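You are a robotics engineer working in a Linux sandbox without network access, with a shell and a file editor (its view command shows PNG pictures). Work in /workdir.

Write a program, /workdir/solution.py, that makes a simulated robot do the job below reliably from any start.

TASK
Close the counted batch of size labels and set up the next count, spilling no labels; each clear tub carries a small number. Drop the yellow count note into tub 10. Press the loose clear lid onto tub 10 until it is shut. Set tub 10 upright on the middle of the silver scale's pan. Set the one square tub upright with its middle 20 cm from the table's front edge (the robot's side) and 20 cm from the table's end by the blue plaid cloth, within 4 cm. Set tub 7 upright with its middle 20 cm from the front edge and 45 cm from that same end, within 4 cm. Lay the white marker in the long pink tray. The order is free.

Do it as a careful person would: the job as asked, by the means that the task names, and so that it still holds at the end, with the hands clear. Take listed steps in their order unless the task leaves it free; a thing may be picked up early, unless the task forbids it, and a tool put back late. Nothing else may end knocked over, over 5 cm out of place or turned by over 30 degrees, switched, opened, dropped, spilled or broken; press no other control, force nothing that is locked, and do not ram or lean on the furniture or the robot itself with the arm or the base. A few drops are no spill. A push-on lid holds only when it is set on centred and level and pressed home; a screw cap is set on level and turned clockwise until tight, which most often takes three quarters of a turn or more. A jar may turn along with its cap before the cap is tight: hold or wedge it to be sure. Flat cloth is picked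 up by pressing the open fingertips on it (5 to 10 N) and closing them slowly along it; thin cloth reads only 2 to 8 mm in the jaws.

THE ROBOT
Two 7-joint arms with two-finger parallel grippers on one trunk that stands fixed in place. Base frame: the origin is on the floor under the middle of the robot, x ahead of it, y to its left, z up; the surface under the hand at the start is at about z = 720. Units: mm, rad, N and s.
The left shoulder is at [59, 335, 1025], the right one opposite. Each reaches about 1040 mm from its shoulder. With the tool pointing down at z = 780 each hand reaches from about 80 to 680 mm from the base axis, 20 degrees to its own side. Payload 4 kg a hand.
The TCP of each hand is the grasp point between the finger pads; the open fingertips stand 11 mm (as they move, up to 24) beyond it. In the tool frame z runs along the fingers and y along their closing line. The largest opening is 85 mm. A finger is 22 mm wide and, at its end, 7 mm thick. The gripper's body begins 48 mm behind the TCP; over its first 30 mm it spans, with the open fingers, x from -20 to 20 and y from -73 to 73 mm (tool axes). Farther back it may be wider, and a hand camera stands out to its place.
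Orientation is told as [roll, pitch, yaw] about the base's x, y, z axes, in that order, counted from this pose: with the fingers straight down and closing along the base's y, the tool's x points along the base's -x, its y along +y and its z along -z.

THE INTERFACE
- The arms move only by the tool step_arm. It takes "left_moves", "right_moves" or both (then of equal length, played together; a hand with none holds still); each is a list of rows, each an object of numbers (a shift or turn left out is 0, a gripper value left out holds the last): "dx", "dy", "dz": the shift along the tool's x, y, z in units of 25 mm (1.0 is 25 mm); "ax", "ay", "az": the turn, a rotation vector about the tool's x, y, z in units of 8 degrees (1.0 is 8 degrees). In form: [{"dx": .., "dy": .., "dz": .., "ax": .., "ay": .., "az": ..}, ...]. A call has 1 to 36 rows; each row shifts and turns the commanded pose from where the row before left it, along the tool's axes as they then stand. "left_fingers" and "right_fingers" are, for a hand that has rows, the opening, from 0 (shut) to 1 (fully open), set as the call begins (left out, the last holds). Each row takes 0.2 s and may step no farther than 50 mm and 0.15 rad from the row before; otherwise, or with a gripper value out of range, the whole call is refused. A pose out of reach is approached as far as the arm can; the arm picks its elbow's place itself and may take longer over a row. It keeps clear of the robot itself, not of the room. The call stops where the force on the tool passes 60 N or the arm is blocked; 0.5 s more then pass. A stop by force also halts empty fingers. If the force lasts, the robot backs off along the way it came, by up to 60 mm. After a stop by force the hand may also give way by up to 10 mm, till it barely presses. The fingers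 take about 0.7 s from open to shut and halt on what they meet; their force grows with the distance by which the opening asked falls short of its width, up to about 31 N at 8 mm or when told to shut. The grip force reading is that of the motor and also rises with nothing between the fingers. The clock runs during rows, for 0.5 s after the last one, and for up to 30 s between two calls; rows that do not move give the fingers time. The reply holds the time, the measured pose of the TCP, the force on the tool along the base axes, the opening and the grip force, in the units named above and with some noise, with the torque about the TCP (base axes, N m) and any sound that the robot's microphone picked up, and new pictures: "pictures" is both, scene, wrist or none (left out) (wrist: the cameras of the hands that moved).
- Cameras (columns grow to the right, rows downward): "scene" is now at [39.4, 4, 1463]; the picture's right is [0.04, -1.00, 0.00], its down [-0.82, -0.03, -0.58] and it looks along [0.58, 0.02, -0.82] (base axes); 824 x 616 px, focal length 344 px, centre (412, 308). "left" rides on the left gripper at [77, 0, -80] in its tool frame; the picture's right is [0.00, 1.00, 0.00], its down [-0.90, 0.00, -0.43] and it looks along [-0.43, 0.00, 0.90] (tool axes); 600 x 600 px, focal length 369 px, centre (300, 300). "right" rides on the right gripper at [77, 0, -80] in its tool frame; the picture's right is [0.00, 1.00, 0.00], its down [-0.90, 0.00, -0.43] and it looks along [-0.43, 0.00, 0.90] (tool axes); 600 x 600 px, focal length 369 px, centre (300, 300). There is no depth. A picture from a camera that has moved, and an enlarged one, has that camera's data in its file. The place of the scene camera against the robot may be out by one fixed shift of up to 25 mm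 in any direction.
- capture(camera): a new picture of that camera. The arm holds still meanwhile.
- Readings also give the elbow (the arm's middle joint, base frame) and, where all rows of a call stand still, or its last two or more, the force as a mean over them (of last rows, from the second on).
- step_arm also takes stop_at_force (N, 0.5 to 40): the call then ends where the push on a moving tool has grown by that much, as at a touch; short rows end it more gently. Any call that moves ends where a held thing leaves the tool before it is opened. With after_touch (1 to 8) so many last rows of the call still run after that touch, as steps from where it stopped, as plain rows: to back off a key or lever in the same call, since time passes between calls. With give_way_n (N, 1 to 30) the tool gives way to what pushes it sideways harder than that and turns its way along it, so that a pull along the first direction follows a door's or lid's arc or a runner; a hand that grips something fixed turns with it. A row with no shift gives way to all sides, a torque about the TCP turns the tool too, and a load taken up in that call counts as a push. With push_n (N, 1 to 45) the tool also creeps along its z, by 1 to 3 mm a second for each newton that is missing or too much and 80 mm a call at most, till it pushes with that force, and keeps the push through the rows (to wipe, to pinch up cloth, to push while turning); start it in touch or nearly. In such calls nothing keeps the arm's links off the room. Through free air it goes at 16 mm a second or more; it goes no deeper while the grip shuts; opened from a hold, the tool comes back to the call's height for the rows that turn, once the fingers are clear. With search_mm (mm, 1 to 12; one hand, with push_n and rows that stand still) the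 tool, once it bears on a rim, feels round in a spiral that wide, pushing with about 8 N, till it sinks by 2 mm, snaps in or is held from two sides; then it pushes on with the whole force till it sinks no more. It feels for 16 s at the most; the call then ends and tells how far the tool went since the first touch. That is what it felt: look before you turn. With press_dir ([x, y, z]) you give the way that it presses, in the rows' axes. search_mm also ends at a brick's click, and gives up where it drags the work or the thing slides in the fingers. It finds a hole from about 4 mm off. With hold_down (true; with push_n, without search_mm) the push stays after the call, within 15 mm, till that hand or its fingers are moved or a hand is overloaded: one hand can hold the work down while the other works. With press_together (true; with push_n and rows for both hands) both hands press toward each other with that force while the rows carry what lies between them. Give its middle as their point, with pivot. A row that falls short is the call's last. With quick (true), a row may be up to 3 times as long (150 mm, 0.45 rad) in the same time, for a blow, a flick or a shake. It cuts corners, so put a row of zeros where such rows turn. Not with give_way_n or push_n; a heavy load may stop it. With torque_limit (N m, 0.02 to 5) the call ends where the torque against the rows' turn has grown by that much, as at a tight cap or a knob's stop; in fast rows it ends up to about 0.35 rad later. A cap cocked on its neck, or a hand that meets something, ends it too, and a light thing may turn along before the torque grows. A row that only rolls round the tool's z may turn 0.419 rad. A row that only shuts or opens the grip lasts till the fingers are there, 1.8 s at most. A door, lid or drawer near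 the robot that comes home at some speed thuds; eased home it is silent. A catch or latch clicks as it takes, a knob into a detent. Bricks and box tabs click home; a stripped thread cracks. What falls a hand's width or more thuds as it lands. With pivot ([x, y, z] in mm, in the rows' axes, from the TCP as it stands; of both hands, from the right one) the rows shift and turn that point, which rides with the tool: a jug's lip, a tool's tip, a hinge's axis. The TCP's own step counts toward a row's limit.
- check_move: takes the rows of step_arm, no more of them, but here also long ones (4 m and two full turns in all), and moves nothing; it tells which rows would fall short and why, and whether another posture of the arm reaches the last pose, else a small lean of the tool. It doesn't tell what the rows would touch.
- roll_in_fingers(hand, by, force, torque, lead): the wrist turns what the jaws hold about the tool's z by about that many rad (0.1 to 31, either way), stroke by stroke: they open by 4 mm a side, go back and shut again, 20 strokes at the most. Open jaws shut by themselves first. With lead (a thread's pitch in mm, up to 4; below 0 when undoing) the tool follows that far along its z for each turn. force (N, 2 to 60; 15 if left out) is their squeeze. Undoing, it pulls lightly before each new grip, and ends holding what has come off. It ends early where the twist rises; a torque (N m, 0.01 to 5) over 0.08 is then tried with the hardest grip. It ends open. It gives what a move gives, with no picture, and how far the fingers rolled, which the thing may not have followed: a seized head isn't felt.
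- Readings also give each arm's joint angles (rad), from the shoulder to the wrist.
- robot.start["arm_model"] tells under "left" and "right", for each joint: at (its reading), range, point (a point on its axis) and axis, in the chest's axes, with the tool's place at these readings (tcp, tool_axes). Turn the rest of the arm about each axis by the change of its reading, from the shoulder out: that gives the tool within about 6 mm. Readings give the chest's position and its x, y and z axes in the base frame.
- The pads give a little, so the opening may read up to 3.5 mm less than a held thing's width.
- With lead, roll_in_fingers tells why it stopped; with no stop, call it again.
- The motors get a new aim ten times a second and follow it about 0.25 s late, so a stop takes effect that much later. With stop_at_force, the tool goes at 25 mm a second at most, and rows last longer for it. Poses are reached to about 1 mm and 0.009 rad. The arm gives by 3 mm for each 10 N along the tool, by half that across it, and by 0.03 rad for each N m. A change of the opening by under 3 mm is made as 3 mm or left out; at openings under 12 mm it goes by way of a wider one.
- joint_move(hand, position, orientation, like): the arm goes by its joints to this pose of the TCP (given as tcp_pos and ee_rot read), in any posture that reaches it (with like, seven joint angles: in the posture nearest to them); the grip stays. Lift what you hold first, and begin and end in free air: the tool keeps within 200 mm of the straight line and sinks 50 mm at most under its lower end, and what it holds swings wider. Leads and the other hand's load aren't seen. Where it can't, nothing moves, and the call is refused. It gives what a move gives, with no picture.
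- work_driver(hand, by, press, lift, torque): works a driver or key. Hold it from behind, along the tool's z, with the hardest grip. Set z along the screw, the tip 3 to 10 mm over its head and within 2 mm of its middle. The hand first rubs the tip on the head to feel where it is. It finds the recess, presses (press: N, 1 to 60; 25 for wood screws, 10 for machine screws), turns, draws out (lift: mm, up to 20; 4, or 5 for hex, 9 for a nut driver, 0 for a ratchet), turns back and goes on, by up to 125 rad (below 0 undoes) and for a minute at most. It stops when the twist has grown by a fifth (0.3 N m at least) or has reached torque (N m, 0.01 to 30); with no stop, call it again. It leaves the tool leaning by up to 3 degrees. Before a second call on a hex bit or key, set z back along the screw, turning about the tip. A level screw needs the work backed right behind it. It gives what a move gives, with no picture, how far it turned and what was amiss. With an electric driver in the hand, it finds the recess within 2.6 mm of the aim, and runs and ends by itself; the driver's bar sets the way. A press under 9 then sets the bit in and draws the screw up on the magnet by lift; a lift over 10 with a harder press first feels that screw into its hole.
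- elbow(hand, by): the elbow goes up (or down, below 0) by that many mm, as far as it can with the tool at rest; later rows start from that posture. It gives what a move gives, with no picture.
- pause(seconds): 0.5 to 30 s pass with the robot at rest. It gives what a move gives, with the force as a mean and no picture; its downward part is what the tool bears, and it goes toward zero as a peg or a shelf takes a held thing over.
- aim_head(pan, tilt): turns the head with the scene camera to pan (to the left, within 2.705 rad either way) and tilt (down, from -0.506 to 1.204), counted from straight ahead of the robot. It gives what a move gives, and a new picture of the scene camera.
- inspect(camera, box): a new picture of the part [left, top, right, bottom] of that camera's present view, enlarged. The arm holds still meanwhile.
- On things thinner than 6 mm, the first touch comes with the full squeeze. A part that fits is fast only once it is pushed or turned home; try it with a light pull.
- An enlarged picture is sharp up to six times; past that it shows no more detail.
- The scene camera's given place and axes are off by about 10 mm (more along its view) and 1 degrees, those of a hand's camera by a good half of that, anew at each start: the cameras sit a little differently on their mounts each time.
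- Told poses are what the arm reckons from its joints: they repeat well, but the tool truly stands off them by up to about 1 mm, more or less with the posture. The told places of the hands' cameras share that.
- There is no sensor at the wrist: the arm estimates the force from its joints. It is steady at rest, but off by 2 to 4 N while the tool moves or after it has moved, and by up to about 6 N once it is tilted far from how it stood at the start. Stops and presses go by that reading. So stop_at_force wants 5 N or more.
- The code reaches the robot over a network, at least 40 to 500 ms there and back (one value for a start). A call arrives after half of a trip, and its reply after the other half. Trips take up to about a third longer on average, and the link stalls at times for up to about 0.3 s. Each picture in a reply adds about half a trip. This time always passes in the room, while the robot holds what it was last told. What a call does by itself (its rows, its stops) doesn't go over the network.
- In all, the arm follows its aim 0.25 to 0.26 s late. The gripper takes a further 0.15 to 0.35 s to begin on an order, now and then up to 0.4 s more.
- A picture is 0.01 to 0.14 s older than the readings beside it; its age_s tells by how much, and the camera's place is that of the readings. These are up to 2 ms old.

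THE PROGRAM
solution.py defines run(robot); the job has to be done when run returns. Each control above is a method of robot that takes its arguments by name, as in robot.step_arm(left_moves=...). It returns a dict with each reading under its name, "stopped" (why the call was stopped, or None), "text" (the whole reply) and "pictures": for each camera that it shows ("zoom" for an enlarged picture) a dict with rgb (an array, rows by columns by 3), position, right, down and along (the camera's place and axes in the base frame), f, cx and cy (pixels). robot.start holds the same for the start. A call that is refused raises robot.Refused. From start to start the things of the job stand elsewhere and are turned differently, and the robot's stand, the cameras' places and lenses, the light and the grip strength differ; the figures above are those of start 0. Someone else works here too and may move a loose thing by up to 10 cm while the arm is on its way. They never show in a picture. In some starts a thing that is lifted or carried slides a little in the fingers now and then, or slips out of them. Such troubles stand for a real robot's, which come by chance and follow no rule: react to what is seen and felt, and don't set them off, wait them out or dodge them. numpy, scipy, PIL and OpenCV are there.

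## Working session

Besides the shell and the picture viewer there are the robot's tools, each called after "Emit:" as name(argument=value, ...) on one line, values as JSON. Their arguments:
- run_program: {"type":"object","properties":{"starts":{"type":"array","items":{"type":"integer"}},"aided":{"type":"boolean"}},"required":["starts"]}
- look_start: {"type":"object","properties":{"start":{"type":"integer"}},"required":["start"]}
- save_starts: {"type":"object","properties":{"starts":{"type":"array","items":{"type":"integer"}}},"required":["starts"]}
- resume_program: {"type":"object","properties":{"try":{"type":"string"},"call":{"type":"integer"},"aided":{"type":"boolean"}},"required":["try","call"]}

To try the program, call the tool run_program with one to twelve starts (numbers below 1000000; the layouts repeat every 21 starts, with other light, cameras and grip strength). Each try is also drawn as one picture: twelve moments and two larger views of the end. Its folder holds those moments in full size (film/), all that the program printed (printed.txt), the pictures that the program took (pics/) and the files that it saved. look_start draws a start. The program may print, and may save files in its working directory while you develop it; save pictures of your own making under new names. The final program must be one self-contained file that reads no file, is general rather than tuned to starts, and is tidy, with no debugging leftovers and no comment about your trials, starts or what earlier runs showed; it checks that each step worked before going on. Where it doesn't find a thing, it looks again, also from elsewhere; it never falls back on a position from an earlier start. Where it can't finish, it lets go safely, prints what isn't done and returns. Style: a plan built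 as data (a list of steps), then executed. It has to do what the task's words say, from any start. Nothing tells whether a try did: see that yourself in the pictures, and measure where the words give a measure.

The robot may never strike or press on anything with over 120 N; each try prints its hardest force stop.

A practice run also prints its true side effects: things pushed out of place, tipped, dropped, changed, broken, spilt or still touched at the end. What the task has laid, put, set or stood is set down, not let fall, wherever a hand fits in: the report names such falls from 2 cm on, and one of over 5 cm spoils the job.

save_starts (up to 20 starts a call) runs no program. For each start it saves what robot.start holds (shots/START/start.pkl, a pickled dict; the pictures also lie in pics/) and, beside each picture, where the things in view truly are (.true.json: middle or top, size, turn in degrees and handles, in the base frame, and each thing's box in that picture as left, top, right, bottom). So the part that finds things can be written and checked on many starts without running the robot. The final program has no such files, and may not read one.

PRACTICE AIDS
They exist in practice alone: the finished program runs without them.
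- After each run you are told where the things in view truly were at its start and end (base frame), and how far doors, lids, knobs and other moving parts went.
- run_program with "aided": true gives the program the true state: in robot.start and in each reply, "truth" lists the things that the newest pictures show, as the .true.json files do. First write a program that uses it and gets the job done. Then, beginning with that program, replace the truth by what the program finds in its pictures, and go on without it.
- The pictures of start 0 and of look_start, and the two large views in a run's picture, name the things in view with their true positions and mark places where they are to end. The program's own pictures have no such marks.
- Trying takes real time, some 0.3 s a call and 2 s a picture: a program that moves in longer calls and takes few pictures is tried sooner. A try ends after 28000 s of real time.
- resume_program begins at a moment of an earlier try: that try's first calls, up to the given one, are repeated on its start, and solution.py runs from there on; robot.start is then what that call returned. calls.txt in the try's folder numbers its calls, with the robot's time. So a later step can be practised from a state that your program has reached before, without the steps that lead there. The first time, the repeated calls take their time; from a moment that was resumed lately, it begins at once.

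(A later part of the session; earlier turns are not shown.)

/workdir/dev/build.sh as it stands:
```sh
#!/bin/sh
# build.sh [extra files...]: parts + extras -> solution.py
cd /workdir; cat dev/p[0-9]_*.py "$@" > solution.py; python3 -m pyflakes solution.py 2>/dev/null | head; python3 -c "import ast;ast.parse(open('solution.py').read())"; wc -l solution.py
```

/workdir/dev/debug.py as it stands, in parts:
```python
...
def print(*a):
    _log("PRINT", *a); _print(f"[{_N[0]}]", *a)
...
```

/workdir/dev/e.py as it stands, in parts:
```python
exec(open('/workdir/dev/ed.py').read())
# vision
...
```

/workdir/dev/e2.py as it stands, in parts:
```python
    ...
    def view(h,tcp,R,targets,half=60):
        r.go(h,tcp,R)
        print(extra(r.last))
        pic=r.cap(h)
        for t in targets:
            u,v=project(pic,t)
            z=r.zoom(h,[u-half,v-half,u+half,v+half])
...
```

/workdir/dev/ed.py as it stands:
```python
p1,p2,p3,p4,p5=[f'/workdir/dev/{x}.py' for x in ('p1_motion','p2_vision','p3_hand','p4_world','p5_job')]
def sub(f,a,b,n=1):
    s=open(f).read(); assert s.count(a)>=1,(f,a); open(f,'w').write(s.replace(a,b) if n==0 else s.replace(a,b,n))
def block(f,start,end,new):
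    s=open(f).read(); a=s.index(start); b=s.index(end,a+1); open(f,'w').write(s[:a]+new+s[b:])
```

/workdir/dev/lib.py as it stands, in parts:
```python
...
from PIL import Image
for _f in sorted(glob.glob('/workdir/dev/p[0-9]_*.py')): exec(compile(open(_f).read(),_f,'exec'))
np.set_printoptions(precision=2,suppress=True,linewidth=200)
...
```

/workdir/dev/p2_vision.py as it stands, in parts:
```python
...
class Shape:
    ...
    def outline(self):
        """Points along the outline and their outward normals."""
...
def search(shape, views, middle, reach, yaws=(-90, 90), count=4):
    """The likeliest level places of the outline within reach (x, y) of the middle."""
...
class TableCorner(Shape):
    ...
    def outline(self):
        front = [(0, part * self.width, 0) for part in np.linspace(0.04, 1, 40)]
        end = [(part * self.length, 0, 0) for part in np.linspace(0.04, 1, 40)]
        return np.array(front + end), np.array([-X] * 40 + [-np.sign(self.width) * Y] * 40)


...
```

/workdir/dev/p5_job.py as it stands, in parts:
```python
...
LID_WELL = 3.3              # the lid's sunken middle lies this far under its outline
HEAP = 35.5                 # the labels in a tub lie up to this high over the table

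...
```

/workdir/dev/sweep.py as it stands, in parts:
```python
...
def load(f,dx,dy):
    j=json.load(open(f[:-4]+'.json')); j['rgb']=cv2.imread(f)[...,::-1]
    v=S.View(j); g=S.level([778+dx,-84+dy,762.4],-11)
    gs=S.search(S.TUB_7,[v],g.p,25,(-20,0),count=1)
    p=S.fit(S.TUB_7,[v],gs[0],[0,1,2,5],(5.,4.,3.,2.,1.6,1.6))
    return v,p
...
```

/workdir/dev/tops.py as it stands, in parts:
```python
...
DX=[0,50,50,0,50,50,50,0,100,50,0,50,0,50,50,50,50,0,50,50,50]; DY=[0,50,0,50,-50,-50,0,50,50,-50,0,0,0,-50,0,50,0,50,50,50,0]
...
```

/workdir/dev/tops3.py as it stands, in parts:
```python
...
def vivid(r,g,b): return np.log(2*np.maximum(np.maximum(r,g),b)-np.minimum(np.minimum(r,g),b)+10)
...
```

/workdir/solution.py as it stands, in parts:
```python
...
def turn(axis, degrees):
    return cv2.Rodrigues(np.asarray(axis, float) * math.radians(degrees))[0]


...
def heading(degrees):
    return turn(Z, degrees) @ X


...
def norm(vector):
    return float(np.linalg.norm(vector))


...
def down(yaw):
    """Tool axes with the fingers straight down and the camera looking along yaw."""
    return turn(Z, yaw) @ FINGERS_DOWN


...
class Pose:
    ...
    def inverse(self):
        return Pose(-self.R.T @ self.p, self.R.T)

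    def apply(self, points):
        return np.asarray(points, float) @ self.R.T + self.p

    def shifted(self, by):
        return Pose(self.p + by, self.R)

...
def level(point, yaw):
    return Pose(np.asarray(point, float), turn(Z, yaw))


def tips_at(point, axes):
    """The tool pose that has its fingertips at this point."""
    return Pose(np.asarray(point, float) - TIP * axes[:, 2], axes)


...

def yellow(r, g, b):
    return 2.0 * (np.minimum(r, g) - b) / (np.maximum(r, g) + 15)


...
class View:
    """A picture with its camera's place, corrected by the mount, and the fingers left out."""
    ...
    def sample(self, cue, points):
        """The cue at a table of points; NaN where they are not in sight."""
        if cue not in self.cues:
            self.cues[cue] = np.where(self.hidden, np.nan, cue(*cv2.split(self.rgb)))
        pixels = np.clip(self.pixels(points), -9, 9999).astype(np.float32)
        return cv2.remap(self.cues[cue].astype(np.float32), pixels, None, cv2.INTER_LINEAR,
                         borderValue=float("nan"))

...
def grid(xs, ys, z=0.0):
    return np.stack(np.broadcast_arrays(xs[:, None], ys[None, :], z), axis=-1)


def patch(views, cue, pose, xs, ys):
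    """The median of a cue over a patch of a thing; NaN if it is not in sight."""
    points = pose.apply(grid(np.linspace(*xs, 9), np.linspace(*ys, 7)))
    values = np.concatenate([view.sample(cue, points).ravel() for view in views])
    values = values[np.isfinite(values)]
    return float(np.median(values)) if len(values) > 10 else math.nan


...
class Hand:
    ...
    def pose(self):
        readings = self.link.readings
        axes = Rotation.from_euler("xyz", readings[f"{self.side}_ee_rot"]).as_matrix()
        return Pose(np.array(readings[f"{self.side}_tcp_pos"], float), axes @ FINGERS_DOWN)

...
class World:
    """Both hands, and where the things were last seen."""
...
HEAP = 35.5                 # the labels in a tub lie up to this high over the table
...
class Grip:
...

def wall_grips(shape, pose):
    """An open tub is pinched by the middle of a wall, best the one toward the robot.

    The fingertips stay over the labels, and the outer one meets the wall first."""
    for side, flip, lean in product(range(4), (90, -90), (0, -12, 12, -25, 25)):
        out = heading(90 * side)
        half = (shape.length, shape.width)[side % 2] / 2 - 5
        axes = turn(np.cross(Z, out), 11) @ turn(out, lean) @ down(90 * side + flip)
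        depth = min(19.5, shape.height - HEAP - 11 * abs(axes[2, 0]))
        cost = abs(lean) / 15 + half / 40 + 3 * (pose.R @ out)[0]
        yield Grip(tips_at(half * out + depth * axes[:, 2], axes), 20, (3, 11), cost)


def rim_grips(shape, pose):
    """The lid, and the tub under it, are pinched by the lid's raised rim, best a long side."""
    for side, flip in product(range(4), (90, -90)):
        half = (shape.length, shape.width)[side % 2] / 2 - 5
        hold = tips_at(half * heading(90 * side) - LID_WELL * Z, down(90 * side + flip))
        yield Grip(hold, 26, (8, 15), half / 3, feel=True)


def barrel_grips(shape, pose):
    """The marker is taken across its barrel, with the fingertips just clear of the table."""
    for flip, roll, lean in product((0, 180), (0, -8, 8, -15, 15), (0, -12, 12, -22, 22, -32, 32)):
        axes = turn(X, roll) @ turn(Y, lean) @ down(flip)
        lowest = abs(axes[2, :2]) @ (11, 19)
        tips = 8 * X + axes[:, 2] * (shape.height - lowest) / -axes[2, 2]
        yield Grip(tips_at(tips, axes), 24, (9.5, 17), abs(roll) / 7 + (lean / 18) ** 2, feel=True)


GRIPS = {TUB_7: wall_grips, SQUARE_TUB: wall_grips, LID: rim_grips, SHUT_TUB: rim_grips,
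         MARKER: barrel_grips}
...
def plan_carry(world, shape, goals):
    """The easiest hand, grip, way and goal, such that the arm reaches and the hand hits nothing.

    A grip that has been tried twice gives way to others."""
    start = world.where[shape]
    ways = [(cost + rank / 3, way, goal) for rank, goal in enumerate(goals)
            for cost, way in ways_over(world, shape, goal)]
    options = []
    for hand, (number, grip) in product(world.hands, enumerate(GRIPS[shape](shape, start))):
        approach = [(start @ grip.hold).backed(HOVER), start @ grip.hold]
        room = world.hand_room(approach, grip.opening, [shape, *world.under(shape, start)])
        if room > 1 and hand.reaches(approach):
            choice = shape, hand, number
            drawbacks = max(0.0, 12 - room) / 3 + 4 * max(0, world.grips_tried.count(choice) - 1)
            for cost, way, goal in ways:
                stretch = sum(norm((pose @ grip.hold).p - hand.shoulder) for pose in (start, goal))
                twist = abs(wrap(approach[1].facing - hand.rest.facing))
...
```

View /workdir/my/a.png

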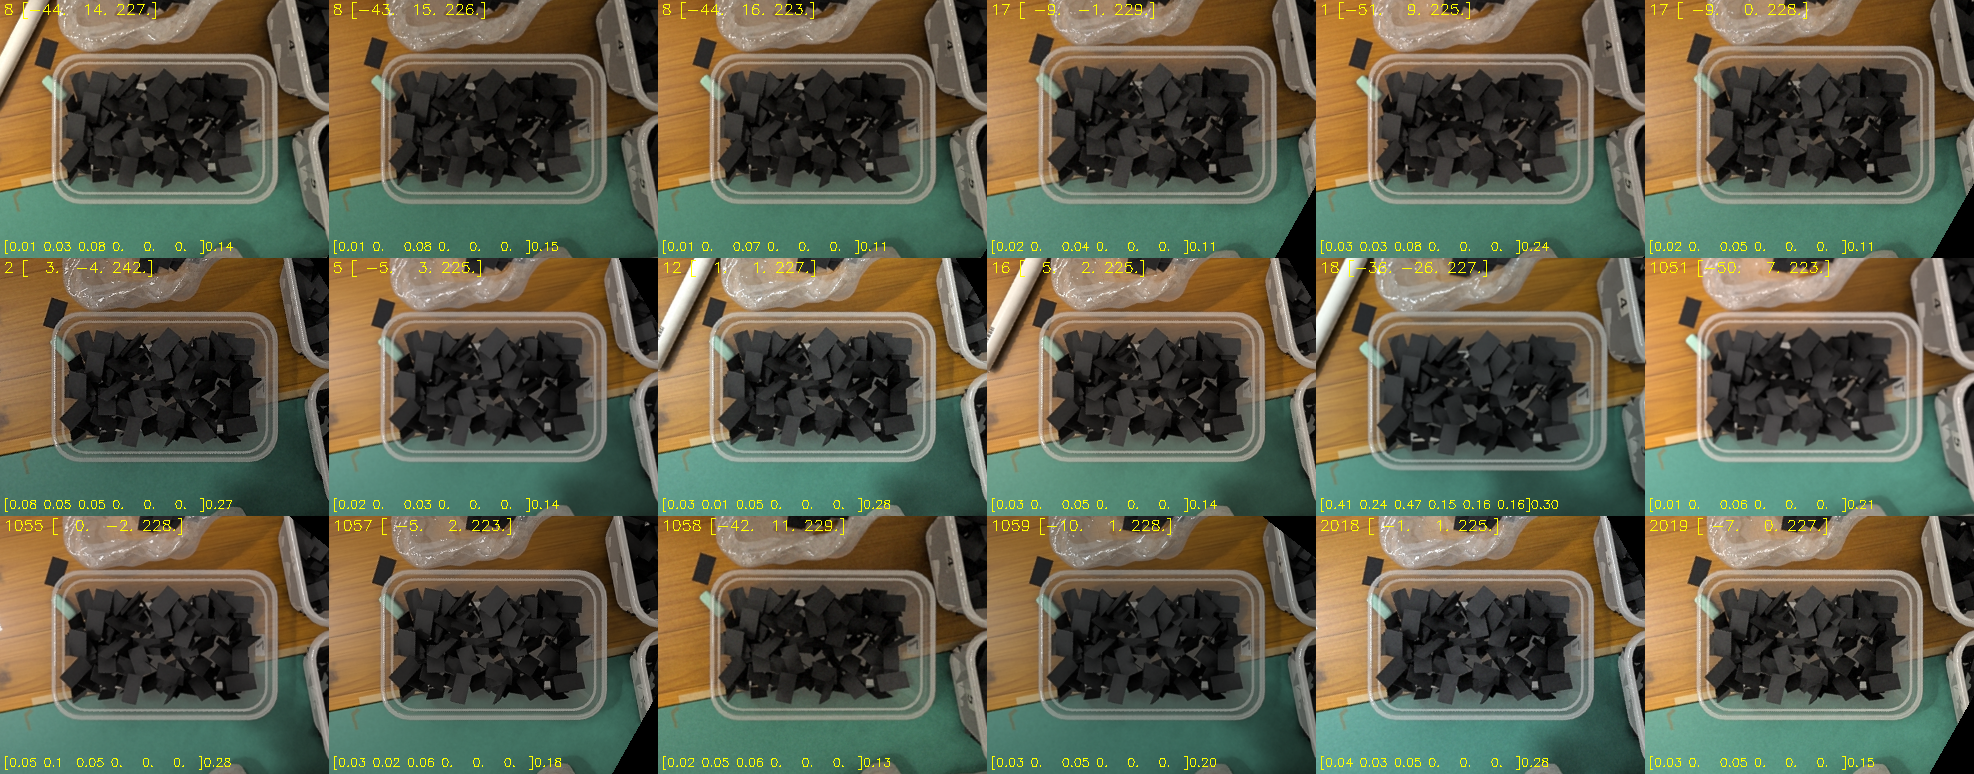

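```bash
cd /workdir && sh dev/build.sh && cmp solution.py dev/final_v4.py && echo parts-match && mkdir -p dev/parts_v4 && cp dev/p[1-5]_*.py dev/parts_v4/ && python3 - <<'E'
exec(open('/workdir/dev/ed.py').read())
sub(p2,'''def yellow(r, g, b):''','''def vivid(r, g, b):
    return np.log(2 * np.maximum(np.maximum(r, g), b) - np.minimum(np.minimum(r, g), b) + 10)


def yellow(r, g, b):''')
block(p4,'def wall_grips(','def rim_grips(','''def crowding(view, tub, rim):
    """At a point of the rim: the shares taken up by labels inside it, and by things outside."""
    along = np.arange(-16.0, 17)
    inside = view.sample(vivid, (tub @ rim).apply(grid(np.arange(-15.0, -6), along, -7)))
    outside = view.sample(grey, (tub @ rim).apply(grid(np.arange(5.0, 24), along, -7)))
    labels = patch([view], vivid, tub, (-35, 35), (-25, 25))
    return np.array([np.mean(inside < labels + 0.45), np.mean(outside > 0.68)])


def place_on_wall(shape, pose, view, side):
    """The cost and the point of one wall's rim that is best: free, near the middle, in front."""
    deep, wide = np.array([shape.length, shape.width])[[side % 2, 1 - side % 2]] / 2
    rims = [level((0, 0, 0), 90 * side) @ level((deep, part * (wide - shape.corner - 14), 0), 0)
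            for part in (-1, -0.5, 0, 0.5, 1)]
    return min(((crowding(view, pose, rim) @ (15, 8) + norm(rim.p) / 15 + (pose.R @ rim.p)[0] / 30,
                 rim.p) for rim in rims), key=lambda place: place[0])


def wall_grips(shape, pose, view):
    """An open tub is pinched by a wall, at a place where the view shows room for the fingers.

    The fingertips stay over the labels, and the outer one meets the wall first."""
    places = [place_on_wall(shape, pose, view, side) for side in range(4)]
    for side, flip, lean in product(range(4), (90, -90), (0, -12, 12, -25, 25)):
        out, (cost, point) = heading(90 * side), places[side]
        axes = turn(np.cross(Z, out), 11) @ turn(out, lean) @ down(90 * side + flip)
        depth = min(19.5, shape.height - HEAP - 11 * abs(axes[2, 0]))
        hold = tips_at(point - 5 * out + depth * axes[:, 2], axes)
        yield Grip(hold, 20, (3, 11), cost + abs(lean) / 15)


''')
sub(p4,'def rim_grips(shape, pose):','def rim_grips(shape, pose, view):')
sub(p4,'def barrel_grips(shape, pose):','def barrel_grips(shape, pose, view):')
sub(p4,'''    for hand, (number, grip) in product(world.hands, enumerate(GRIPS[shape](shape, start))):''','''    grips = GRIPS[shape](shape, start, world.last_view)
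    for hand, (number, grip) in product(world.hands, enumerate(grips)):''')
E
cat dev/p[0-9]_*.py > dev/cand.py
cat > dev/plan7.py <<'E'
import sys,json,cv2,numpy as np,pickle,importlib
sys.path.insert(0,'/workdir/dev')
S=importlib.import_module(sys.argv[1])
from multiprocessing import Pool
from tops import DX,DY
np.set_printoptions(precision=0,suppress=True,linewidth=200)
class Rb:
    Refused=KeyError
def one(a):
    run,o=a; n=int(run.split('start')[1])%21; r=Rb(); r.start=pickle.load(open(f'/workdir/shots/{n}/start.pkl','rb'))
    sh=np.array([DX[n],DY[n],0.]); out=f'{n:2d} {run[-11:]:>11} {DX[n]} {DY[n]}:'
    for shape,g,goal in ((S.SQUARE_TUB,S.level([700,206,791.2],0),(480,300,791.2)),(S.TUB_7,S.level([778,-84,762.4],-11),(480,50,762.4))):
        if shape.name not in o: continue
        g=g.shifted(sh); f,p,Rm=o[shape.name]
        if abs(p[2]-g.p[2])>11: continue
        w=S.World(r); w.table=S.level(np.array([280,500,720.])+sh,0)
        j=json.load(open(f[:-4]+'.json')); j['rgb']=cv2.imread(f)[...,::-1]; v=S.View(j); v.camera=g@S.Pose(p,Rm).inverse()@v.camera; w.last_view=v
        w.where={S.SCALE:S.level([420,-300,737.5],180).shifted(sh),S.SHUT_TUB:S.level([438,-300,795],0).shifted(sh),S.TRAY:S.level([575,-235,727.5],90).shifted(sh),S.TUB_7:S.level([778,-84,762.4],-11).shifted(sh),S.SQUARE_TUB:S.level([480,300,791.2] if shape is S.TUB_7 else [700,206,791.2],0).shifted(sh)}
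        pl=S.plan_carry(w,shape,[S.level(np.array(goal)+sh,g.yaw+y) for y in (0,30,-30)])
        tips=pl.grip.hold.apply([0,0,S.TIP]); k=w.grips_tried[-1][2]
        out+=f' | {shape.name[-5:]} {pl.hand.side[0]} {tips} flip {k//5%2} lean {(0,-12,12,-25,25)[k%5]} yaw {pl.goal.yaw-g.yaw:.0f} c {pl.grip.cost:.1f}'
    return out
if __name__=='__main__':
    R=pickle.load(open('/workdir/dev/tops.pkl','rb'))
    R=R[::int(sys.argv[2])]
    print('\n'.join(sorted(Pool(4).map(one,R),key=lambda s:(s.split(':')[0].split()[2:],s))))
E
time python3 dev/plan7.py cand 2
```

```text
1615 solution.py
parts-match
 0 /015_start0 0 0: | e tub l [-71.   0. -19.] flip 1 lean 0 yaw 0 c -1.1 | tub 7 l [-73.   0.  -7.] flip 1 lean 0 yaw 0 c -1.1
 0 /021_start0 0 0: | e tub l [-71.   0. -19.] flip 1 lean 0 yaw 0 c -1.1 | tub 7 l [-73.   0.  -7.] flip 1 lean 0 yaw 0 c -1.1
 0 1_start8400 0 0: | e tub l [-71.   0. -19.] flip 1 lean 0 yaw 0 c -1.1 | tub 7 l [-73.   0.  -7.] flip 1 lean 0 yaw 0 c -1.1
 0 _start42000 0 0: | e tub l [-71.   0. -19.] flip 1 lean 0 yaw 0 c -1.1 | tub 7 l [-73.   0.  -7.] flip 1 lean 0 yaw 0 c -1.1
 0 _start84000 0 0: | e tub l [-71.   0. -19.] flip 1 lean 0 yaw 0 c -1.1 | tub 7 l [-73.   0.  -7.] flip 1 lean 0 yaw 0 c -1.1
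10 7_start2026 0 0: | e tub l [-71.   0. -19.] flip 1 lean 0 yaw 0 c -1.1 | tub 7 l [-73.   0.  -7.] flip 1 lean 0 yaw 0 c -1.1
10 9_start4210 0 0: | e tub l [-71.   0. -19.] flip 1 lean 0 yaw 0 c -1.1 | tub 7 l [-73.   0.  -7.] flip 1 lean 0 yaw 0 c -1.1
12 9_start4212 0 0: | e tub l [-71.   0. -19.] flip 1 lean 0 yaw 0 c -1.1 | tub 7 l [-73.   0.  -7.] flip 1 lean 0 yaw 0 c -1.1
12 _start42012 0 0: | e tub l [-71.   0. -19.] flip 1 lean 0 yaw 0 c -1.1 | tub 7 l [-73.   0.  -7.] flip 1 lean 0 yaw 0 c -1.1
 3 0_start3027 0 50: | e tub l [-71.   0. -19.] flip 1 lean 0 yaw 0 c -1.1 | tub 7 l [-73.   0.  -7.] flip 1 lean 0 yaw 0 c -1.1
 3 _start63003 0 50: | tub 7 l [-73.   0.  -7.] flip 1 lean 0 yaw 0 c -1.1
 7 5_start1057 0 50: | e tub l [-71.   0. -19.] flip 1 lean 0 yaw 0 c -1.1 | tub 7 l [-73.   0.  -7.] flip 1 lean 0 yaw 0 c -1.1
 7 _start42007 0 50: | e tub l [-71.   0. -19.] flip 1 lean 0 yaw 0 c -1.1 | tub 7 l [-73.   0.  -7.] flip 1 lean 0 yaw 0 c -1.1
17 033_start17 0 50: | e tub l [-71.   0. -19.] flip 1 lean 0 yaw 0 c -1.1 | tub 7 l [-73.   0.  -7.] flip 1 lean 0 yaw 0 c -1.1
17 _start63017 0 50: | e tub l [-71.   0. -19.] flip 1 lean 0 yaw 0 c -1.1 | tub 7 l [-73.   0.  -7.] flip 1 lean 0 yaw 0 c -1.1
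 8 /013_start8 100 50: | e tub l [-71.   0. -19.] flip 1 lean 0 yaw 0 c -1.1 | tub 7 r [-74.   1.  -2.] flip 0 lean -25 yaw 0 c 0.6
 8 _start84008 100 50: | e tub l [-71.   0. -19.] flip 1 lean 0 yaw 0 c -1.1 | tub 7 r [-74.   1.  -2.] flip 0 lean -25 yaw 0 c 0.6
 4 /021_start4 50 -50: | e tub l [-71.   0. -19.] flip 1 lean 0 yaw 0 c -1.1 | tub 7 r [-73.   0.  -7.] flip 0 lean 0 yaw 0 c -1.1
 4 /033_start4 50 -50: | e tub l [-71.   0. -19.] flip 1 lean 0 yaw 0 c -1.1 | tub 7 r [-73.   0.  -7.] flip 0 lean 0 yaw 0 c -1.1
 4 7_start2020 50 -50: | e tub l [-71.   0. -19.] flip 1 lean 0 yaw 0 c -1.1 | tub 7 r [-73.   0.  -7.] flip 0 lean 0 yaw 0 c -1.1
 5 0_start6305 50 -50: | e tub l [-71.   0. -19.] flip 1 lean 0 yaw 0 c -1.1 | tub 7 r [-73.   0.  -7.] flip 0 lean 0 yaw 0 c -1.1
 5 _start21005 50 -50: | tub 7 r [-73.   0.  -7.] flip 0 lean 0 yaw 0 c -1.1
 5 _start84005 50 -50: | e tub l [-71.   0. -19.] flip 1 lean 0 yaw 0 c -1.1 | tub 7 r [-73.   0.  -7.] flip 0 lean 0 yaw 0 c -1.1
 9 0_start3033 50 -50: | e tub l [-71.   0. -19.] flip 1 lean 0 yaw 0 c -1.1 | tub 7 r [-73.   0.  -7.] flip 0 lean 0 yaw 0 c -1.1
 9 1_start8409 50 -50: | e tub l [-71.   0. -19.] flip 1 lean 0 yaw 0 c -1.1 | tub 7 r [-73.   0.  -7.] flip 0 lean 0 yaw 0 c -1.1
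 9 5_start1059 50 -50: | e tub l [-71.   0. -19.] flip 1 lean 0 yaw 0 c -1.1 | tub 7 r [-73.   0.  -7.] flip 0 lean 0 yaw 0 c -1.1
 9 _start42009 50 -50: | e tub l [-71.   0. -19.] flip 1 lean 0 yaw 0 c -1.1
13 034_start13 50 -50: | e tub l [-71.   0. -19.] flip 1 lean 0 yaw 0 c -1.1 | tub 7 r [-73.   0.  -7.] flip 0 lean 0 yaw 0 c -1.1
13 0_start6313 50 -50: | e tub l [-71.   0. -19.] flip 1 lean 0 yaw 0 c -1.1 | tub 7 r [-73.   0.  -7.] flip 0 lean 0 yaw 0 c -1.1
 2 0_start6302 50 0: | e tub l [-71.   0. -19.] flip 1 lean 0 yaw 0 c -1.1 | tub 7 r [-73.   0.  -7.] flip 0 lean 0 yaw 0 c -1.1
 2 7_start2018 50 0: | e tub l [-71.   0. -19.] flip 1 lean 0 yaw 0 c -1.1 | tub 7 r [-73.   0.  -7.] flip 0 lean 0 yaw 0 c -1.1
 6 /033_start6 50 0: | e tub l [-71.   0. -19.] flip 1 lean 0 yaw 0 c -1.1
 6 _start10506 50 0: | e tub l [-71.   0. -19.] flip 1 lean 0 yaw 0 c -1.1 | tub 7 r [-73.   0.  -7.] flip 0 lean 0 yaw 0 c -1.1
 6 _start63006 50 0: | e tub l [-71.   0. -19.] flip 1 lean 0 yaw 0 c -1.1 | tub 7 r [-73.   0.  -7.] flip 0 lean 0 yaw 0 c -1.1
11 _start21011 50 0: | tub 7 r [-73.   0.  -7.] flip 0 lean 0 yaw 0 c -1.1
11 _start84011 50 0: | e tub l [-71.   0. -19.] flip 1 lean 0 yaw 0 c -1.1 | tub 7 r [-73.   0.  -7.] flip 0 lean 0 yaw 0 c -1.1
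16 034_start16 50 0: | e tub l [-71.   0. -19.] flip 1 lean 0 yaw 0 c -1.1 | tub 7 r [-73.   0.  -7.] flip 0 lean 0 yaw 0 c -1.1
16 1_start8416 50 0: | e tub l [-71.   0. -19.] flip 1 lean 0 yaw 0 c -1.1 | tub 7 r [-73.   0.  -7.] flip 0 lean 0 yaw 0 c -1.1
16 _start42016 50 0: | e tub l [-71.   0. -19.] flip 1 lean 0 yaw 0 c -1.1 | tub 7 r [-73.   0.  -7.] flip 0 lean 0 yaw 0 c -1.1
20 034_start20 50 0: | e tub l [-71.   0. -19.] flip 1 lean 0 yaw 0 c -1.1
20 _start63020 50 0: | e tub l [-71.   0. -19.] flip 1 lean 0 yaw 0 c -1.1 | tub 7 r [-73.   0.  -7.] flip 0 lean 0 yaw 0 c -1.1
20 _start63020 50 0: | tub 7 r [-73.   0.  -7.] flip 0 lean 0 yaw 0 c -1.1
 1 5_start1051 50 50: | e tub l [-71.   0. -19.] flip 1 lean 0 yaw 0 c -1.1 | tub 7 l [-73.  -1.  -4.] flip 1 lean 12 yaw 0 c -0.3
 1 9_start4201 50 50: | e tub l [-71.   0. -19.] flip 1 lean 0 yaw 0 c -1.1 | tub 7 l [-73.  -1.  -4.] flip 1 lean 12 yaw 0 c -0.3
 1 _start21001 50 50: | e tub l [-71.   0. -19.] flip 1 lean 0 yaw 0 c -1.1 | tub 7 l [-73.  -1.  -4.] flip 1 lean 12 yaw 0 c -0.3
 1 _start84001 50 50: | e tub l [-71.   0. -19.] flip 1 lean 0 yaw 0 c -1.1 | tub 7 l [-73.  -1.  -4.] flip 1 lean 12 yaw 0 c -0.3
15 0_start3039 50 50: | e tub l [-71.   0. -19.] flip 1 lean 0 yaw 0 c -1.1 | tub 7 l [-73.  -1.  -4.] flip 1 lean 12 yaw 0 c -0.3
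18 _start10518 50 50: | e tub l [-71.   0. -19.] flip 1 lean 0 yaw 0 c -1.1 | tub 7 l [-73.  -1.  -4.] flip 1 lean 12 yaw 0 c -0.3
18 _start21018 50 50: | tub 7 l [-73.  -1.  -4.] flip 1 lean 12 yaw 0 c -0.3
18 _start84018 50 50: | e tub l [-71.   0. -19.] flip 1 lean 0 yaw 0 c -1.1 | tub 7 l [-73.  -1.  -4.] flip 1 lean 12 yaw 0 c -0.3
19 _start42019 50 50: | e tub l [-71.   0. -19.] flip 1 lean 0 yaw 0 c -1.1 | tub 7 l [-73.  -1.  -4.] flip 1 lean 12 yaw 0 c -0.3Traceback (most recent call last):
  File "<stdin>", line 7, in <module>
  File "<string>", line 5, in block
ValueError: substring not found

real	0m42.047s
user	1m10.498s
sys	0m0.362s
```

```bash
cd /workdir && grep -l "def wall_grips" dev/p[0-9]_*.py; grep -c "def vivid" dev/p2_vision.py; python3 - <<'E'
exec(open('/workdir/dev/ed.py').read())
import glob
p=[f for f in glob.glob('/workdir/dev/p[0-9]_*.py') if 'def wall_grips' in open(f).read()][0]
block(p,'def wall_grips(','def rim_grips(','''def crowding(view, tub, rim):
    """At a point of the rim: the shares taken up by labels inside it, and by things outside."""
    along = np.arange(-16.0, 17)
    inside = view.sample(vivid, (tub @ rim).apply(grid(np.arange(-15.0, -6), along, -7)))
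    outside = view.sample(grey, (tub @ rim).apply(grid(np.arange(5.0, 24), along, -7)))
    labels = patch([view], vivid, tub, (-35, 35), (-25, 25))
    return np.array([np.mean(inside < labels + 0.45), np.mean(outside > 0.68)])


def place_on_wall(shape, pose, view, side):
    """The cost and the point of one wall's rim that is best: free, near the middle, in front."""
    deep, wide = np.array([shape.length, shape.width])[[side % 2, 1 - side % 2]] / 2
    rims = [level((0, 0, 0), 90 * side) @ level((deep, part * (wide - shape.corner - 14), 0), 0)
            for part in (-1, -0.5, 0, 0.5, 1)]
    return min(((crowding(view, pose, rim) @ (15, 8) + norm(rim.p) / 15 + (pose.R @ rim.p)[0] / 30,
                 rim.p) for rim in rims), key=lambda place: place[0])


def wall_grips(shape, pose, view):
    """An open tub is pinched by a wall, at a place where the view shows room for the fingers.

    The fingertips stay over the labels, and the outer one meets the wall first."""
    places = [place_on_wall(shape, pose, view, side) for side in range(4)]
    for side, flip, lean in product(range(4), (90, -90), (0, -12, 12, -25, 25)):
        out, (cost, point) = heading(90 * side), places[side]
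        axes = turn(np.cross(Z, out), 11) @ turn(out, lean) @ down(90 * side + flip)
        depth = min(19.5, shape.height - HEAP - 11 * abs(axes[2, 0]))
        hold = tips_at(point - 5 * out + depth * axes[:, 2], axes)
        yield Grip(hold, 20, (3, 11), cost + abs(lean) / 15)


''')
sub(p,'def rim_grips(shape, pose):','def rim_grips(shape, pose, view):')
sub(p,'def barrel_grips(shape, pose):','def barrel_grips(shape, pose, view):')
sub(p,'''    for hand, (number, grip) in product(world.hands, enumerate(GRIPS[shape](shape, start))):''','''    grips = GRIPS[shape](shape, start, world.last_view)
    for hand, (number, grip) in product(world.hands, enumerate(grips)):''')
E
cat dev/p[0-9]_*.py > dev/cand.py; python3 dev/plan7.py cand 1 > /tmp/o.txt; sed -E 's/^.{15}//; s/ c [0-9.-]+//g' /tmp/o.txt | uniq -c
```

```text
dev/p5_job.py
1
      1 0 0: | e tub l [-71.  22. -19.] flip 1 lean 0 yaw 0 | tub 7 r [-22. -46.  -7.] flip 0 lean 0 yaw 0
      1 0 0: | e tub l [-71.  22. -19.] flip 1 lean 0 yaw 0 | tub 7 r [  1. -47.  -4.] flip 0 lean 12 yaw 0
      2 0 0: | e tub l [-71.   0. -19.] flip 1 lean 0 yaw 0 | tub 7 r [-22. -46.  -7.] flip 0 lean 0 yaw 0
      1 0 0: | e tub l [-71.   0. -19.] flip 1 lean 0 yaw 0 | tub 7 r [  1. -47.  -4.] flip 0 lean 12 yaw 0
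      1 0 0: | e tub l [-71.   0. -19.] flip 1 lean 0 yaw 0 | tub 7 r [-22. -46.  -7.] flip 0 lean 0 yaw 0
      1 0 0: | tub 7 r [-22. -46.  -7.] flip 0 lean 0 yaw 0
      1 0 0: | e tub l [-45.  71. -19.] flip 0 lean 0 yaw 0 | tub 7 r [  1. -47.  -4.] flip 0 lean 12 yaw 0
      1 0 0: | e tub l [-71.  22. -19.] flip 1 lean 0 yaw 0 | tub 7 r [-22. -46.  -7.] flip 0 lean 0 yaw 0
      2 0 0: | e tub l [-71.   0. -19.] flip 1 lean 0 yaw 0 | tub 7 r [  1. -47.  -4.] flip 0 lean 12 yaw 0
      1 0 0: | e tub l [-71.  22. -19.] flip 1 lean 0 yaw 0 | tub 7 r [-22. -46.  -7.] flip 0 lean 0 yaw 0
      1 0 0: | e tub l [-71.   0. -19.] flip 1 lean 0 yaw 0 | tub 7 r [  1. -47.  -4.] flip 0 lean 12 yaw 0
      1 0 0: | e tub l [-71.   0. -19.] flip 1 lean 0 yaw 0 | tub 7 r [-22. -46.  -7.] flip 0 lean 0 yaw 0
      1 0 0: | e tub l [-71.   0. -19.] flip 1 lean 0 yaw 0 | tub 7 r [  1. -47.  -4.] flip 0 lean 12 yaw 0
      2 0 50: | e tub l [-71.   0. -19.] flip 1 lean 0 yaw 0 | tub 7 r [-21. -47.  -4.] flip 0 lean 12 yaw 0
      1 0 50: | e tub l [-71.   0. -19.] flip 1 lean 0 yaw 0 | tub 7 r [-45. -46.  -7.] flip 0 lean 0 yaw 0
      1 0 50: | e tub l [-71.   0. -19.] flip 1 lean 0 yaw 0
      2 0 50: | tub 7 r [-21. -47.  -4.] flip 0 lean 12 yaw 0
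      1 0 50: | e tub l [-71.   0. -19.] flip 1 lean 0 yaw 0 | tub 7 r [  1. -47.  -4.] flip 0 lean 12 yaw 0
      1 0 50: | e tub l [-71.   0. -19.] flip 1 lean 0 yaw 0 | tub 7 r [-21. -47.  -4.] flip 0 lean 12 yaw 0
      1 0 50: | e tub l [-71.  22. -19.] flip 1 lean 0 yaw 0 | tub 7 r [-21. -47.  -4.] flip 0 lean 12 yaw 0
      1 0 50: | e tub l [-71.   0. -19.] flip 1 lean 0 yaw 0 | tub 7 r [-45. -46.  -7.] flip 0 lean 0 yaw 0
      1 0 50: | e tub l [-71.   0. -19.] flip 1 lean 0 yaw 0 | tub 7 r [-21. -47.  -4.] flip 0 lean 12 yaw 0
      1 0 50: | e tub l [-71.   0. -19.] flip 1 lean 0 yaw 0
      3 0 50: | e tub l [-71.   0. -19.] flip 1 lean 0 yaw 0 | tub 7 r [-21. -47.  -4.] flip 0 lean 12 yaw 0
      1 0 50: | e tub l [-71.  22. -19.] flip 1 lean 0 yaw 0 | tub 7 r [-21. -47.  -4.] flip 0 lean 12 yaw 0
      1 100 50: | e tub l [-71.   0. -19.] flip 1 lean 0 yaw 0 | tub 7 r [-21. -47.  -2.] flip 0 lean 25 yaw 0
      2 100 50: | tub 7 r [-21. -47.  -2.] flip 0 lean 25 yaw 0
      1 100 50:
      1 100 50: | e tub l [-71. -22. -19.] flip 1 lean 0 yaw 0 | tub 7 r [-21. -47.  -2.] flip 0 lean 25 yaw 0
      1 100 50: | e tub l [-71.   0. -19.] flip 1 lean 0 yaw 0 | tub 7 r [-44. -47.  -2.] flip 0 lean 25 yaw 0
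      1 100 50: | e tub l [-71.   0. -19.] flip 1 lean 0 yaw 0
      1 100 50: | e tub l [-71.   0. -19.] flip 1 lean 0 yaw 0 | tub 7 r [-21. -47.  -2.] flip 0 lean 25 yaw 0
      1 50 -50: | e tub l [-71.   0. -19.] flip 1 lean 0 yaw 0 | tub 7 r [  1. -47.  -4.] flip 0 lean 12 yaw 0
      1 50 -50: | e tub l [-71.  22. -19.] flip 1 lean 0 yaw 0 | tub 7 r [-44. -47.  -4.] flip 0 lean 12 yaw 0
      2 50 -50: | e tub l [-71.   0. -19.] flip 1 lean 0 yaw 0 | tub 7 r [-21. -47.  -4.] flip 0 lean 12 yaw 0
      1 50 -50: | e tub l [-71.   0. -19.] flip 1 lean 0 yaw 0 | tub 7 r [  1. -47.  -4.] flip 0 lean 12 yaw 0
      1 50 -50: | tub 7 r [-21. -47.  -4.] flip 0 lean 12 yaw 0
      1 50 -50: | e tub l [-71.   0. -19.] flip 1 lean 0 yaw 0 | tub 7 r [-21. -47.  -4.] flip 0 lean 12 yaw 0
      1 50 -50: | e tub l [-71.   0. -19.] flip 1 lean 0 yaw 0 | tub 7 r [-44. -47.  -4.] flip 0 lean 12 yaw 0
      1 50 -50: | tub 7 r [-21. -47.  -4.] flip 0 lean 12 yaw 0
      1 50 -50: | e tub l [-71.   0. -19.] flip 1 lean 0 yaw 0 | tub 7 r [  1. -47.  -4.] flip 0 lean 12 yaw 0
      1 50 -50: | e tub l [-71.  22. -19.] flip 1 lean 0 yaw 0 | tub 7 r [-21. -47.  -4.] flip 0 lean 12 yaw 0
      1 50 -50: | e tub l [-71.  45. -19.] flip 1 lean 0 yaw 0 | tub 7 r [-21. -47.  -4.] flip 0 lean 12 yaw 0
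      1 50 -50: | e tub l [-71.   0. -19.] flip 1 lean 0 yaw 0 | tub 7 r [-21. -47.  -4.] flip 0 lean 12 yaw 0
      1 50 -50: | e tub l [-71.  22. -19.] flip 1 lean 0 yaw 0
      1 50 -50: | e tub l [-71.   0. -19.] flip 1 lean 0 yaw 0 | tub 7 r [-21. -47.  -4.] flip 0 lean 12 yaw 0
      1 50 -50: | e tub l [-71.  22. -19.] flip 1 lean 0 yaw 0 | tub 7 r [-21. -47.  -4.] flip 0 lean 12 yaw 0
      1 50 -50: | e tub l [-71.  22. -19.] flip 1 lean 0 yaw 0 | tub 7 r [  1. -47.  -4.] flip 0 lean 12 yaw 0
      1 50 -50: | e tub l [-71.   0. -19.] flip 1 lean 0 yaw 0
      1 50 0: | e tub l [-71.   0. -19.] flip 1 lean 0 yaw 0
      1 50 0: | e tub l [-71.   0. -19.] flip 1 lean 0 yaw 0 | tub 7 r [-21. -47.  -4.] flip 0 lean 12 yaw 0
      1 50 0: | tub 7 r [-21. -47.  -4.] flip 0 lean 12 yaw 0
      1 50 0: | e tub l [-71.  22. -19.] flip 1 lean 0 yaw 0 | tub 7 r [-21. -47.  -4.] flip 0 lean 12 yaw 0
      1 50 0: | e tub l [-71.   0. -19.] flip 1 lean 0 yaw 0 | tub 7 r [-73.  18.  -7.] flip 0 lean 0 yaw 0
      1 50 0: | e tub l [-71.   0. -19.] flip 1 lean 0 yaw 0 | tub 7 r [  1. -47.  -4.] flip 0 lean 12 yaw 0
      1 50 0: | e tub l [-71.   0. -19.] flip 1 lean 0 yaw 0
      1 50 0: | e tub l [-71.   0. -19.] flip 1 lean 0 yaw 0 | tub 7 r [-21. -47.  -4.] flip 0 lean 12 yaw 0
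      1 50 0: | e tub l [-71.   0. -19.] flip 1 lean 0 yaw 0 | tub 7 r [  1. -47.  -4.] flip 0 lean 12 yaw 0
      1 50 0: | e tub l [-71.   0. -19.] flip 1 lean 0 yaw 0
      2 50 0: | e tub l [-71.   0. -19.] flip 1 lean 0 yaw 0 | tub 7 r [-21. -47.  -4.] flip 0 lean 12 yaw 0
      1 50 0: | e tub l [-71.   0. -19.] flip 1 lean 0 yaw 0 | tub 7 r [  1. -47.  -4.] flip 0 lean 12 yaw 0
      1 50 0: | tub 7 r [-21. -47.  -4.] flip 0 lean 12 yaw 0
      1 50 0: | e tub l [-71.  22. -19.] flip 1 lean 0 yaw 0 | tub 7 r [  1. -47.  -4.] flip 0 lean 12 yaw 0
      1 50 0: | e tub l [-71.  22. -19.] flip 1 lean 0 yaw 0 | tub 7 r [-21. -47.  -4.] flip 0 lean 12 yaw 0
      1 50 0: | tub 7 r [-21. -47.  -4.] flip 0 lean 12 yaw 0
      1 50 0: | e tub l [-71.   0. -19.] flip 1 lean 0 yaw 0 | tub 7 r [-21. -47.  -4.] flip 0 lean 12 yaw 0
      1 50 0: | e tub l [-71.   0. -19.] flip 1 lean 0 yaw 0 | tub 7 r [-44. -47.  -4.] flip 0 lean 12 yaw 0
      1 50 0: | e tub l [-71.   0. -19.] flip 1 lean 0 yaw 0 | tub 7 r [-21. -47.  -4.] flip 0 lean 12 yaw 0
      1 50 0: | e tub l [-71.   0. -19.] flip 1 lean 0 yaw 0
      1 50 0: | e tub l [-71.   0. -19.] flip 1 lean 0 yaw 0 | tub 7 r [-21. -47.  -4.] flip 0 lean 12 yaw 0
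      1 50 0: | e tub l [-71.  22. -19.] flip 1 lean 0 yaw 0 | tub 7 r [-21. -47.  -4.] flip 0 lean 12 yaw 0
      1 50 0: | tub 7 r [-21. -47.  -4.] flip 0 lean 12 yaw 0
      1 50 0: | e tub l [-71.  22. -19.] flip 1 lean 0 yaw 0 | tub 7 r [-21. -47.  -4.] flip 0 lean 12 yaw 0
      6 50 50: | e tub l [-71.   0. -19.] flip 1 lean 0 yaw 0 | tub 7 r [-21. -47.  -4.] flip 0 lean 12 yaw 0
      1 50 50: | e tub l [-71.  22. -19.] flip 1 lean 0 yaw 0
      1 50 50: | e tub l [-71.   0. -19.] flip 1 lean 0 yaw 0 | tub 7 r [-21. -47.  -4.] flip 0 lean 12 yaw 0
      1 50 50: | e tub l [-71.  22. -19.] flip 1 lean 0 yaw 0 | tub 7 l [-73.  17.  -4.] flip 1 lean 12 yaw 0
      1 50 50: | e tub l [-71.   0. -19.] flip 1 lean 0 yaw 0 | tub 7 r [-21. -47.  -4.] flip 0 lean 12 yaw 0
      1 50 50: | tub 7 r [-21. -47.  -4.] flip 0 lean 12 yaw 0
      1 50 50: | e tub l [-71.   0. -19.] flip 1 lean 0 yaw 0 | tub 7 l [-73. -10.  -4.] flip 1 lean 12 yaw 0
      1 50 50: | tub 7 r [-21. -47.  -4.] flip 0 lean 12 yaw 0
      1 50 50: | e tub l [-71.  22. -19.] flip 1 lean 0 yaw 0 | tub 7 r [-21. -47.  -4.] flip 0 lean 12 yaw 0
      1 50 50: | e tub l [-71.   0. -19.] flip 1 lean 0 yaw 0 | tub 7 r [-21. -47.  -4.] flip 0 lean 12 yaw 0
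      1 50 50: | e tub l [-71.  22. -19.] flip 1 lean 0 yaw 0 | tub 7 r [-21. -47.  -4.] flip 0 lean 12 yaw 0
      2 50 50: | e tub l [-71.   0. -19.] flip 1 lean 0 yaw 0 | tub 7 r [-21. -47.  -4.] flip 0 lean 12 yaw 0
      1 50 50: | tub 7 r [-21. -47.  -4.] flip 0 lean 12 yaw 0
      1 50 50: | e tub l [-71.   0. -19.] flip 1 lean 0 yaw 0 | tub 7 r [-21. -47.  -4.] flip 0 lean 12 yaw 0
```

```bash
cd /workdir && python3 - <<'E'
exec(open('/workdir/dev/ed.py').read())
block(p5,'def crowding(','def wall_grips(','''def crowding(view, tub, rim):
    """The cost of what shows by a point of the rim: labels inside it, and things outside."""
    along = np.arange(-16.0, 17)
    inside = view.sample(vivid, (tub @ rim).apply(grid(np.arange(-15.0, -6), along, -7)))
    outside = view.sample(grey, (tub @ rim).apply(grid(np.arange(5.0, 24), along, -7)))
    labels = patch([view], vivid, tub, (-35, 35), (-25, 25))
    shares = np.mean(inside < labels + 0.45), np.mean(outside > 0.68)
    return np.clip(np.subtract(shares, 0.1), 0, 0.4) @ (20, 15)


def place_on_wall(shape, pose, view, side):
    """The cost and the point of one wall's rim that is best: free, near the middle, in front."""
    deep, wide = np.array([shape.length, shape.width])[[side % 2, 1 - side % 2]] / 2
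    rims = [level((0, 0, 0), 90 * side) @ level((deep, part * (wide - shape.corner - 14), 0), 0)
            for part in (-1, -0.5, 0, 0.5, 1)]
    return min(((crowding(view, pose, rim) + norm(rim.p) / 10 + (pose.R @ rim.p)[0] / 30, rim.p)
                for rim in rims), key=lambda place: place[0])


''')
sub(p5,'HEAP = 35.5                 # the labels in a tub lie up to this high over the table','HEAP = 34.0                 # labels that leave the rim free lie less high over the table')
E
cat dev/p[0-9]_*.py > dev/cand.py; python3 dev/plan7.py cand 1 > /tmp/o.txt; tr '|' '\n' < /tmp/o.txt | grep tub | sed -E 's/ c [0-9.-]+ ?//g' | sort | uniq -c
```

```text
      1  e tub l [-22.  71. -19.] flip 0 lean 0 yaw 0
     80  e tub l [-71.   0. -19.] flip 1 lean 0 yaw 0
      2  e tub l [-71.  22. -19.] flip 1 lean 0 yaw 0
      2  e tub l [-71.  45. -19.] flip 1 lean 0 yaw 0
      2  e tub l [-71. -22. -19.] flip 1 lean 0 yaw 0
      1  tub 7 l [-73.   0.  -8.] flip 1 lean 0 yaw 0
      1  tub 7 l [-73.  17.  -6.] flip 1 lean 12 yaw 0
      1  tub 7 l [-73. -10.  -6.] flip 1 lean 12 yaw 0
      1  tub 7 l [24. 47. -3.] flip 0 lean -25 yaw 0
     15  tub 7 r [  1. -47.  -6.] flip 0 lean 12 yaw 0
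      6  tub 7 r [-21. -47.  -3.] flip 0 lean 25 yaw 0
     57  tub 7 r [-21. -47.  -6.] flip 0 lean 12 yaw 0
      9  tub 7 r [-22. -46.  -8.] flip 0 lean 0 yaw 0
```

```bash
cd /workdir && grep -E "tub 7 l|e tub l \[-22|e tub l \[-71. +-?[24]" /tmp/o.txt; cat > dev/tops4.py <<'E'
import sys,json,cv2,numpy as np,pickle,re
sys.path.insert(0,'/workdir/dev')
import cand as S
np.set_printoptions(precision=1,suppress=True,linewidth=200)
R=pickle.load(open('/workdir/dev/tops.pkl','rb')); T=[]
us=np.arange(-115,115,.5); vs=np.arange(-110,110,.5)
for line in open('/tmp/o.txt'):
  for shape,pat in ((S.TUB_7,'tub 7 l'),(S.SQUARE_TUB,r'e tub l \[-22|e tub l \[-71. +-?4')):
    if not re.search(pat,line): continue
    for run,o in R:
        if run[-11:]==line[3:14].strip() and shape.name in o:
            f,p,Rm=o[shape.name]; j=json.load(open(f[:-4]+'.json')); j['rgb']=cv2.imread(f)[...,::-1]; v=S.View(j); P=S.Pose(p,Rm)
            im=np.nan_to_num(np.stack([v.sample(c,P.apply(S.grid(us,vs))) for c in (lambda r,g,b:b,lambda r,g,b:g,lambda r,g,b:r)],-1)).astype('u1').transpose(1,0,2)[::-1].copy()
            for q in shape.outline()[0]: cv2.circle(im,(int((q[0]+115)*2),int((110-q[1])*2)),1,(0,0,255),-1)
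            cv2.putText(im,run[-14:]+' '+str(P.inverse().apply(v.camera.p).round()),(3,14),0,.5,(0,255,255),1); T.append(im)
            print(run,[ (round(c,1),p[:2]) for c,p in (S.place_on_wall(shape,P,v,s) for s in range(4))])
T=T[:8]
while len(T)%4: T.append(T[0]*0)
cv2.imwrite('/workdir/my/a.png',np.vstack([np.hstack(T[i:i+4]) for i in range(0,len(T),4)]))
E
python3 dev/tops4.py
```

```text
 0 _start84000 0 0: | e tub l [-22.  71. -19.] flip 0 lean 0 yaw 0 c 7.5 | tub 7 r [  1. -47.  -6.] flip 0 lean 12 yaw 0 c 5.7
12 034_start12 0 0: | e tub l [-71.  45. -19.] flip 1 lean 0 yaw 0 c 7.7 | tub 7 r [-22. -46.  -8.] flip 0 lean 0 yaw 0 c 4.7
17 021_start17 0 50: | e tub l [-71.   0. -19.] flip 1 lean 0 yaw 0 c 5.3 | tub 7 l [-73.   0.  -8.] flip 1 lean 0 yaw 0 c 6.0
17 _start63017 0 50: | e tub l [-71.   0. -19.] flip 1 lean 0 yaw 0 c 5.3 | tub 7 l [24. 47. -3.] flip 0 lean -25 yaw 0 c 10.3
 8 0_start6308 100 50: | e tub l [-71. -22. -19.] flip 1 lean 0 yaw 0 c 6.6 | tub 7 r [-21. -47.  -3.] flip 0 lean 25 yaw 0 c 6.3
 9 1_start8409 50 -50: | e tub l [-71.  45. -19.] flip 1 lean 0 yaw 0 c 9.2 | tub 7 r [-21. -47.  -6.] flip 0 lean 12 yaw 0 c 5.5
 6 _start63006 50 0: | e tub l [-71.  22. -19.] flip 1 lean 0 yaw 0 c 7.7 | tub 7 r [-21. -47.  -6.] flip 0 lean 12 yaw 0 c 5.5
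16 034_start16 50 0: | e tub l [-71.  22. -19.] flip 1 lean 0 yaw 0 c 6.9 | tub 7 r [-21. -47.  -6.] flip 0 lean 12 yaw 0 c 5.5
 1 9_start4201 50 50: | e tub l [-71. -22. -19.] flip 1 lean 0 yaw 0 c 7.6 | tub 7 r [-21. -47.  -6.] flip 0 lean 12 yaw 0 c 7.9
18 034_start18 50 50: | e tub l [-71.   0. -19.] flip 1 lean 0 yaw 0 c 5.3 | tub 7 l [-73.  17.  -6.] flip 1 lean 12 yaw 0 c 7.8
18 _start21018 50 50: | e tub l [-71.   0. -19.] flip 1 lean 0 yaw 0 c 7.2 | tub 7 l [-73. -10.  -6.] flip 1 lean 12 yaw 0 c 8.1
/workdir/runs/103_start84000 [(np.float64(16.6), array([79.3,  0. ])), (np.float64(7.5), array([-22.4,  79.3])), (np.float64(8.6), array([-79.3,  44.9])), (np.float64(7.8), array([-22.4, -79.3]))]
/workdir/runs/034_start12 [(np.float64(16.6), array([79.3,  0. ])), (np.float64(7.5), array([-22.4,  79.3])), (np.float64(7.6), array([-79.3,  44.9])), (np.float64(7.5), array([-22.4, -79.3]))]
/workdir/runs/021_start17 [(np.float64(21.7), array([79.2,  9.1])), (np.float64(10.7), array([22.4, 52.6])), (np.float64(5.9), array([-79.2,   0. ])), (np.float64(4.7), array([-22.4, -52.6]))]
/workdir/runs/095_start63017 [(np.float64(10.5), array([79.2, -9.1])), (np.float64(8.7), array([22.4, 52.6])), (np.float64(15.6), array([-79.2,  -9.1])), (np.float64(9.9), array([-22.4, -52.6]))]
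/workdir/runs/061_start8409 [(np.float64(24.6), array([79.3,  0. ])), (np.float64(21.5), array([-22.4,  79.3])), (np.float64(9.2), array([-79.3,  44.9])), (np.float64(15.5), array([-22.4, -79.3]))]
/workdir/runs/034_start18 [(np.float64(18.5), array([79.2, -9.1])), (np.float64(8.7), array([44.7, 52.6])), (np.float64(7.0), array([-79.2,  18.2])), (np.float64(9.0), array([-22.4, -52.6]))]
/workdir/runs/087_start21018 [(np.float64(16.9), array([ 79.2, -18.1])), (np.float64(8.9), array([44.7, 52.6])), (np.float64(7.3), array([-79.2,  -9.1])), (np.float64(7.8), array([-22.4, -52.6]))]
/workdir/runs/101_start21018 [(np.float64(11.2), array([79.2,  9.1])), (np.float64(8.7), array([44.7, 52.6])), (np.float64(7.8), array([-79.2,  18.2])), (np.float64(4.7), array([-22.4, -52.6]))]
```

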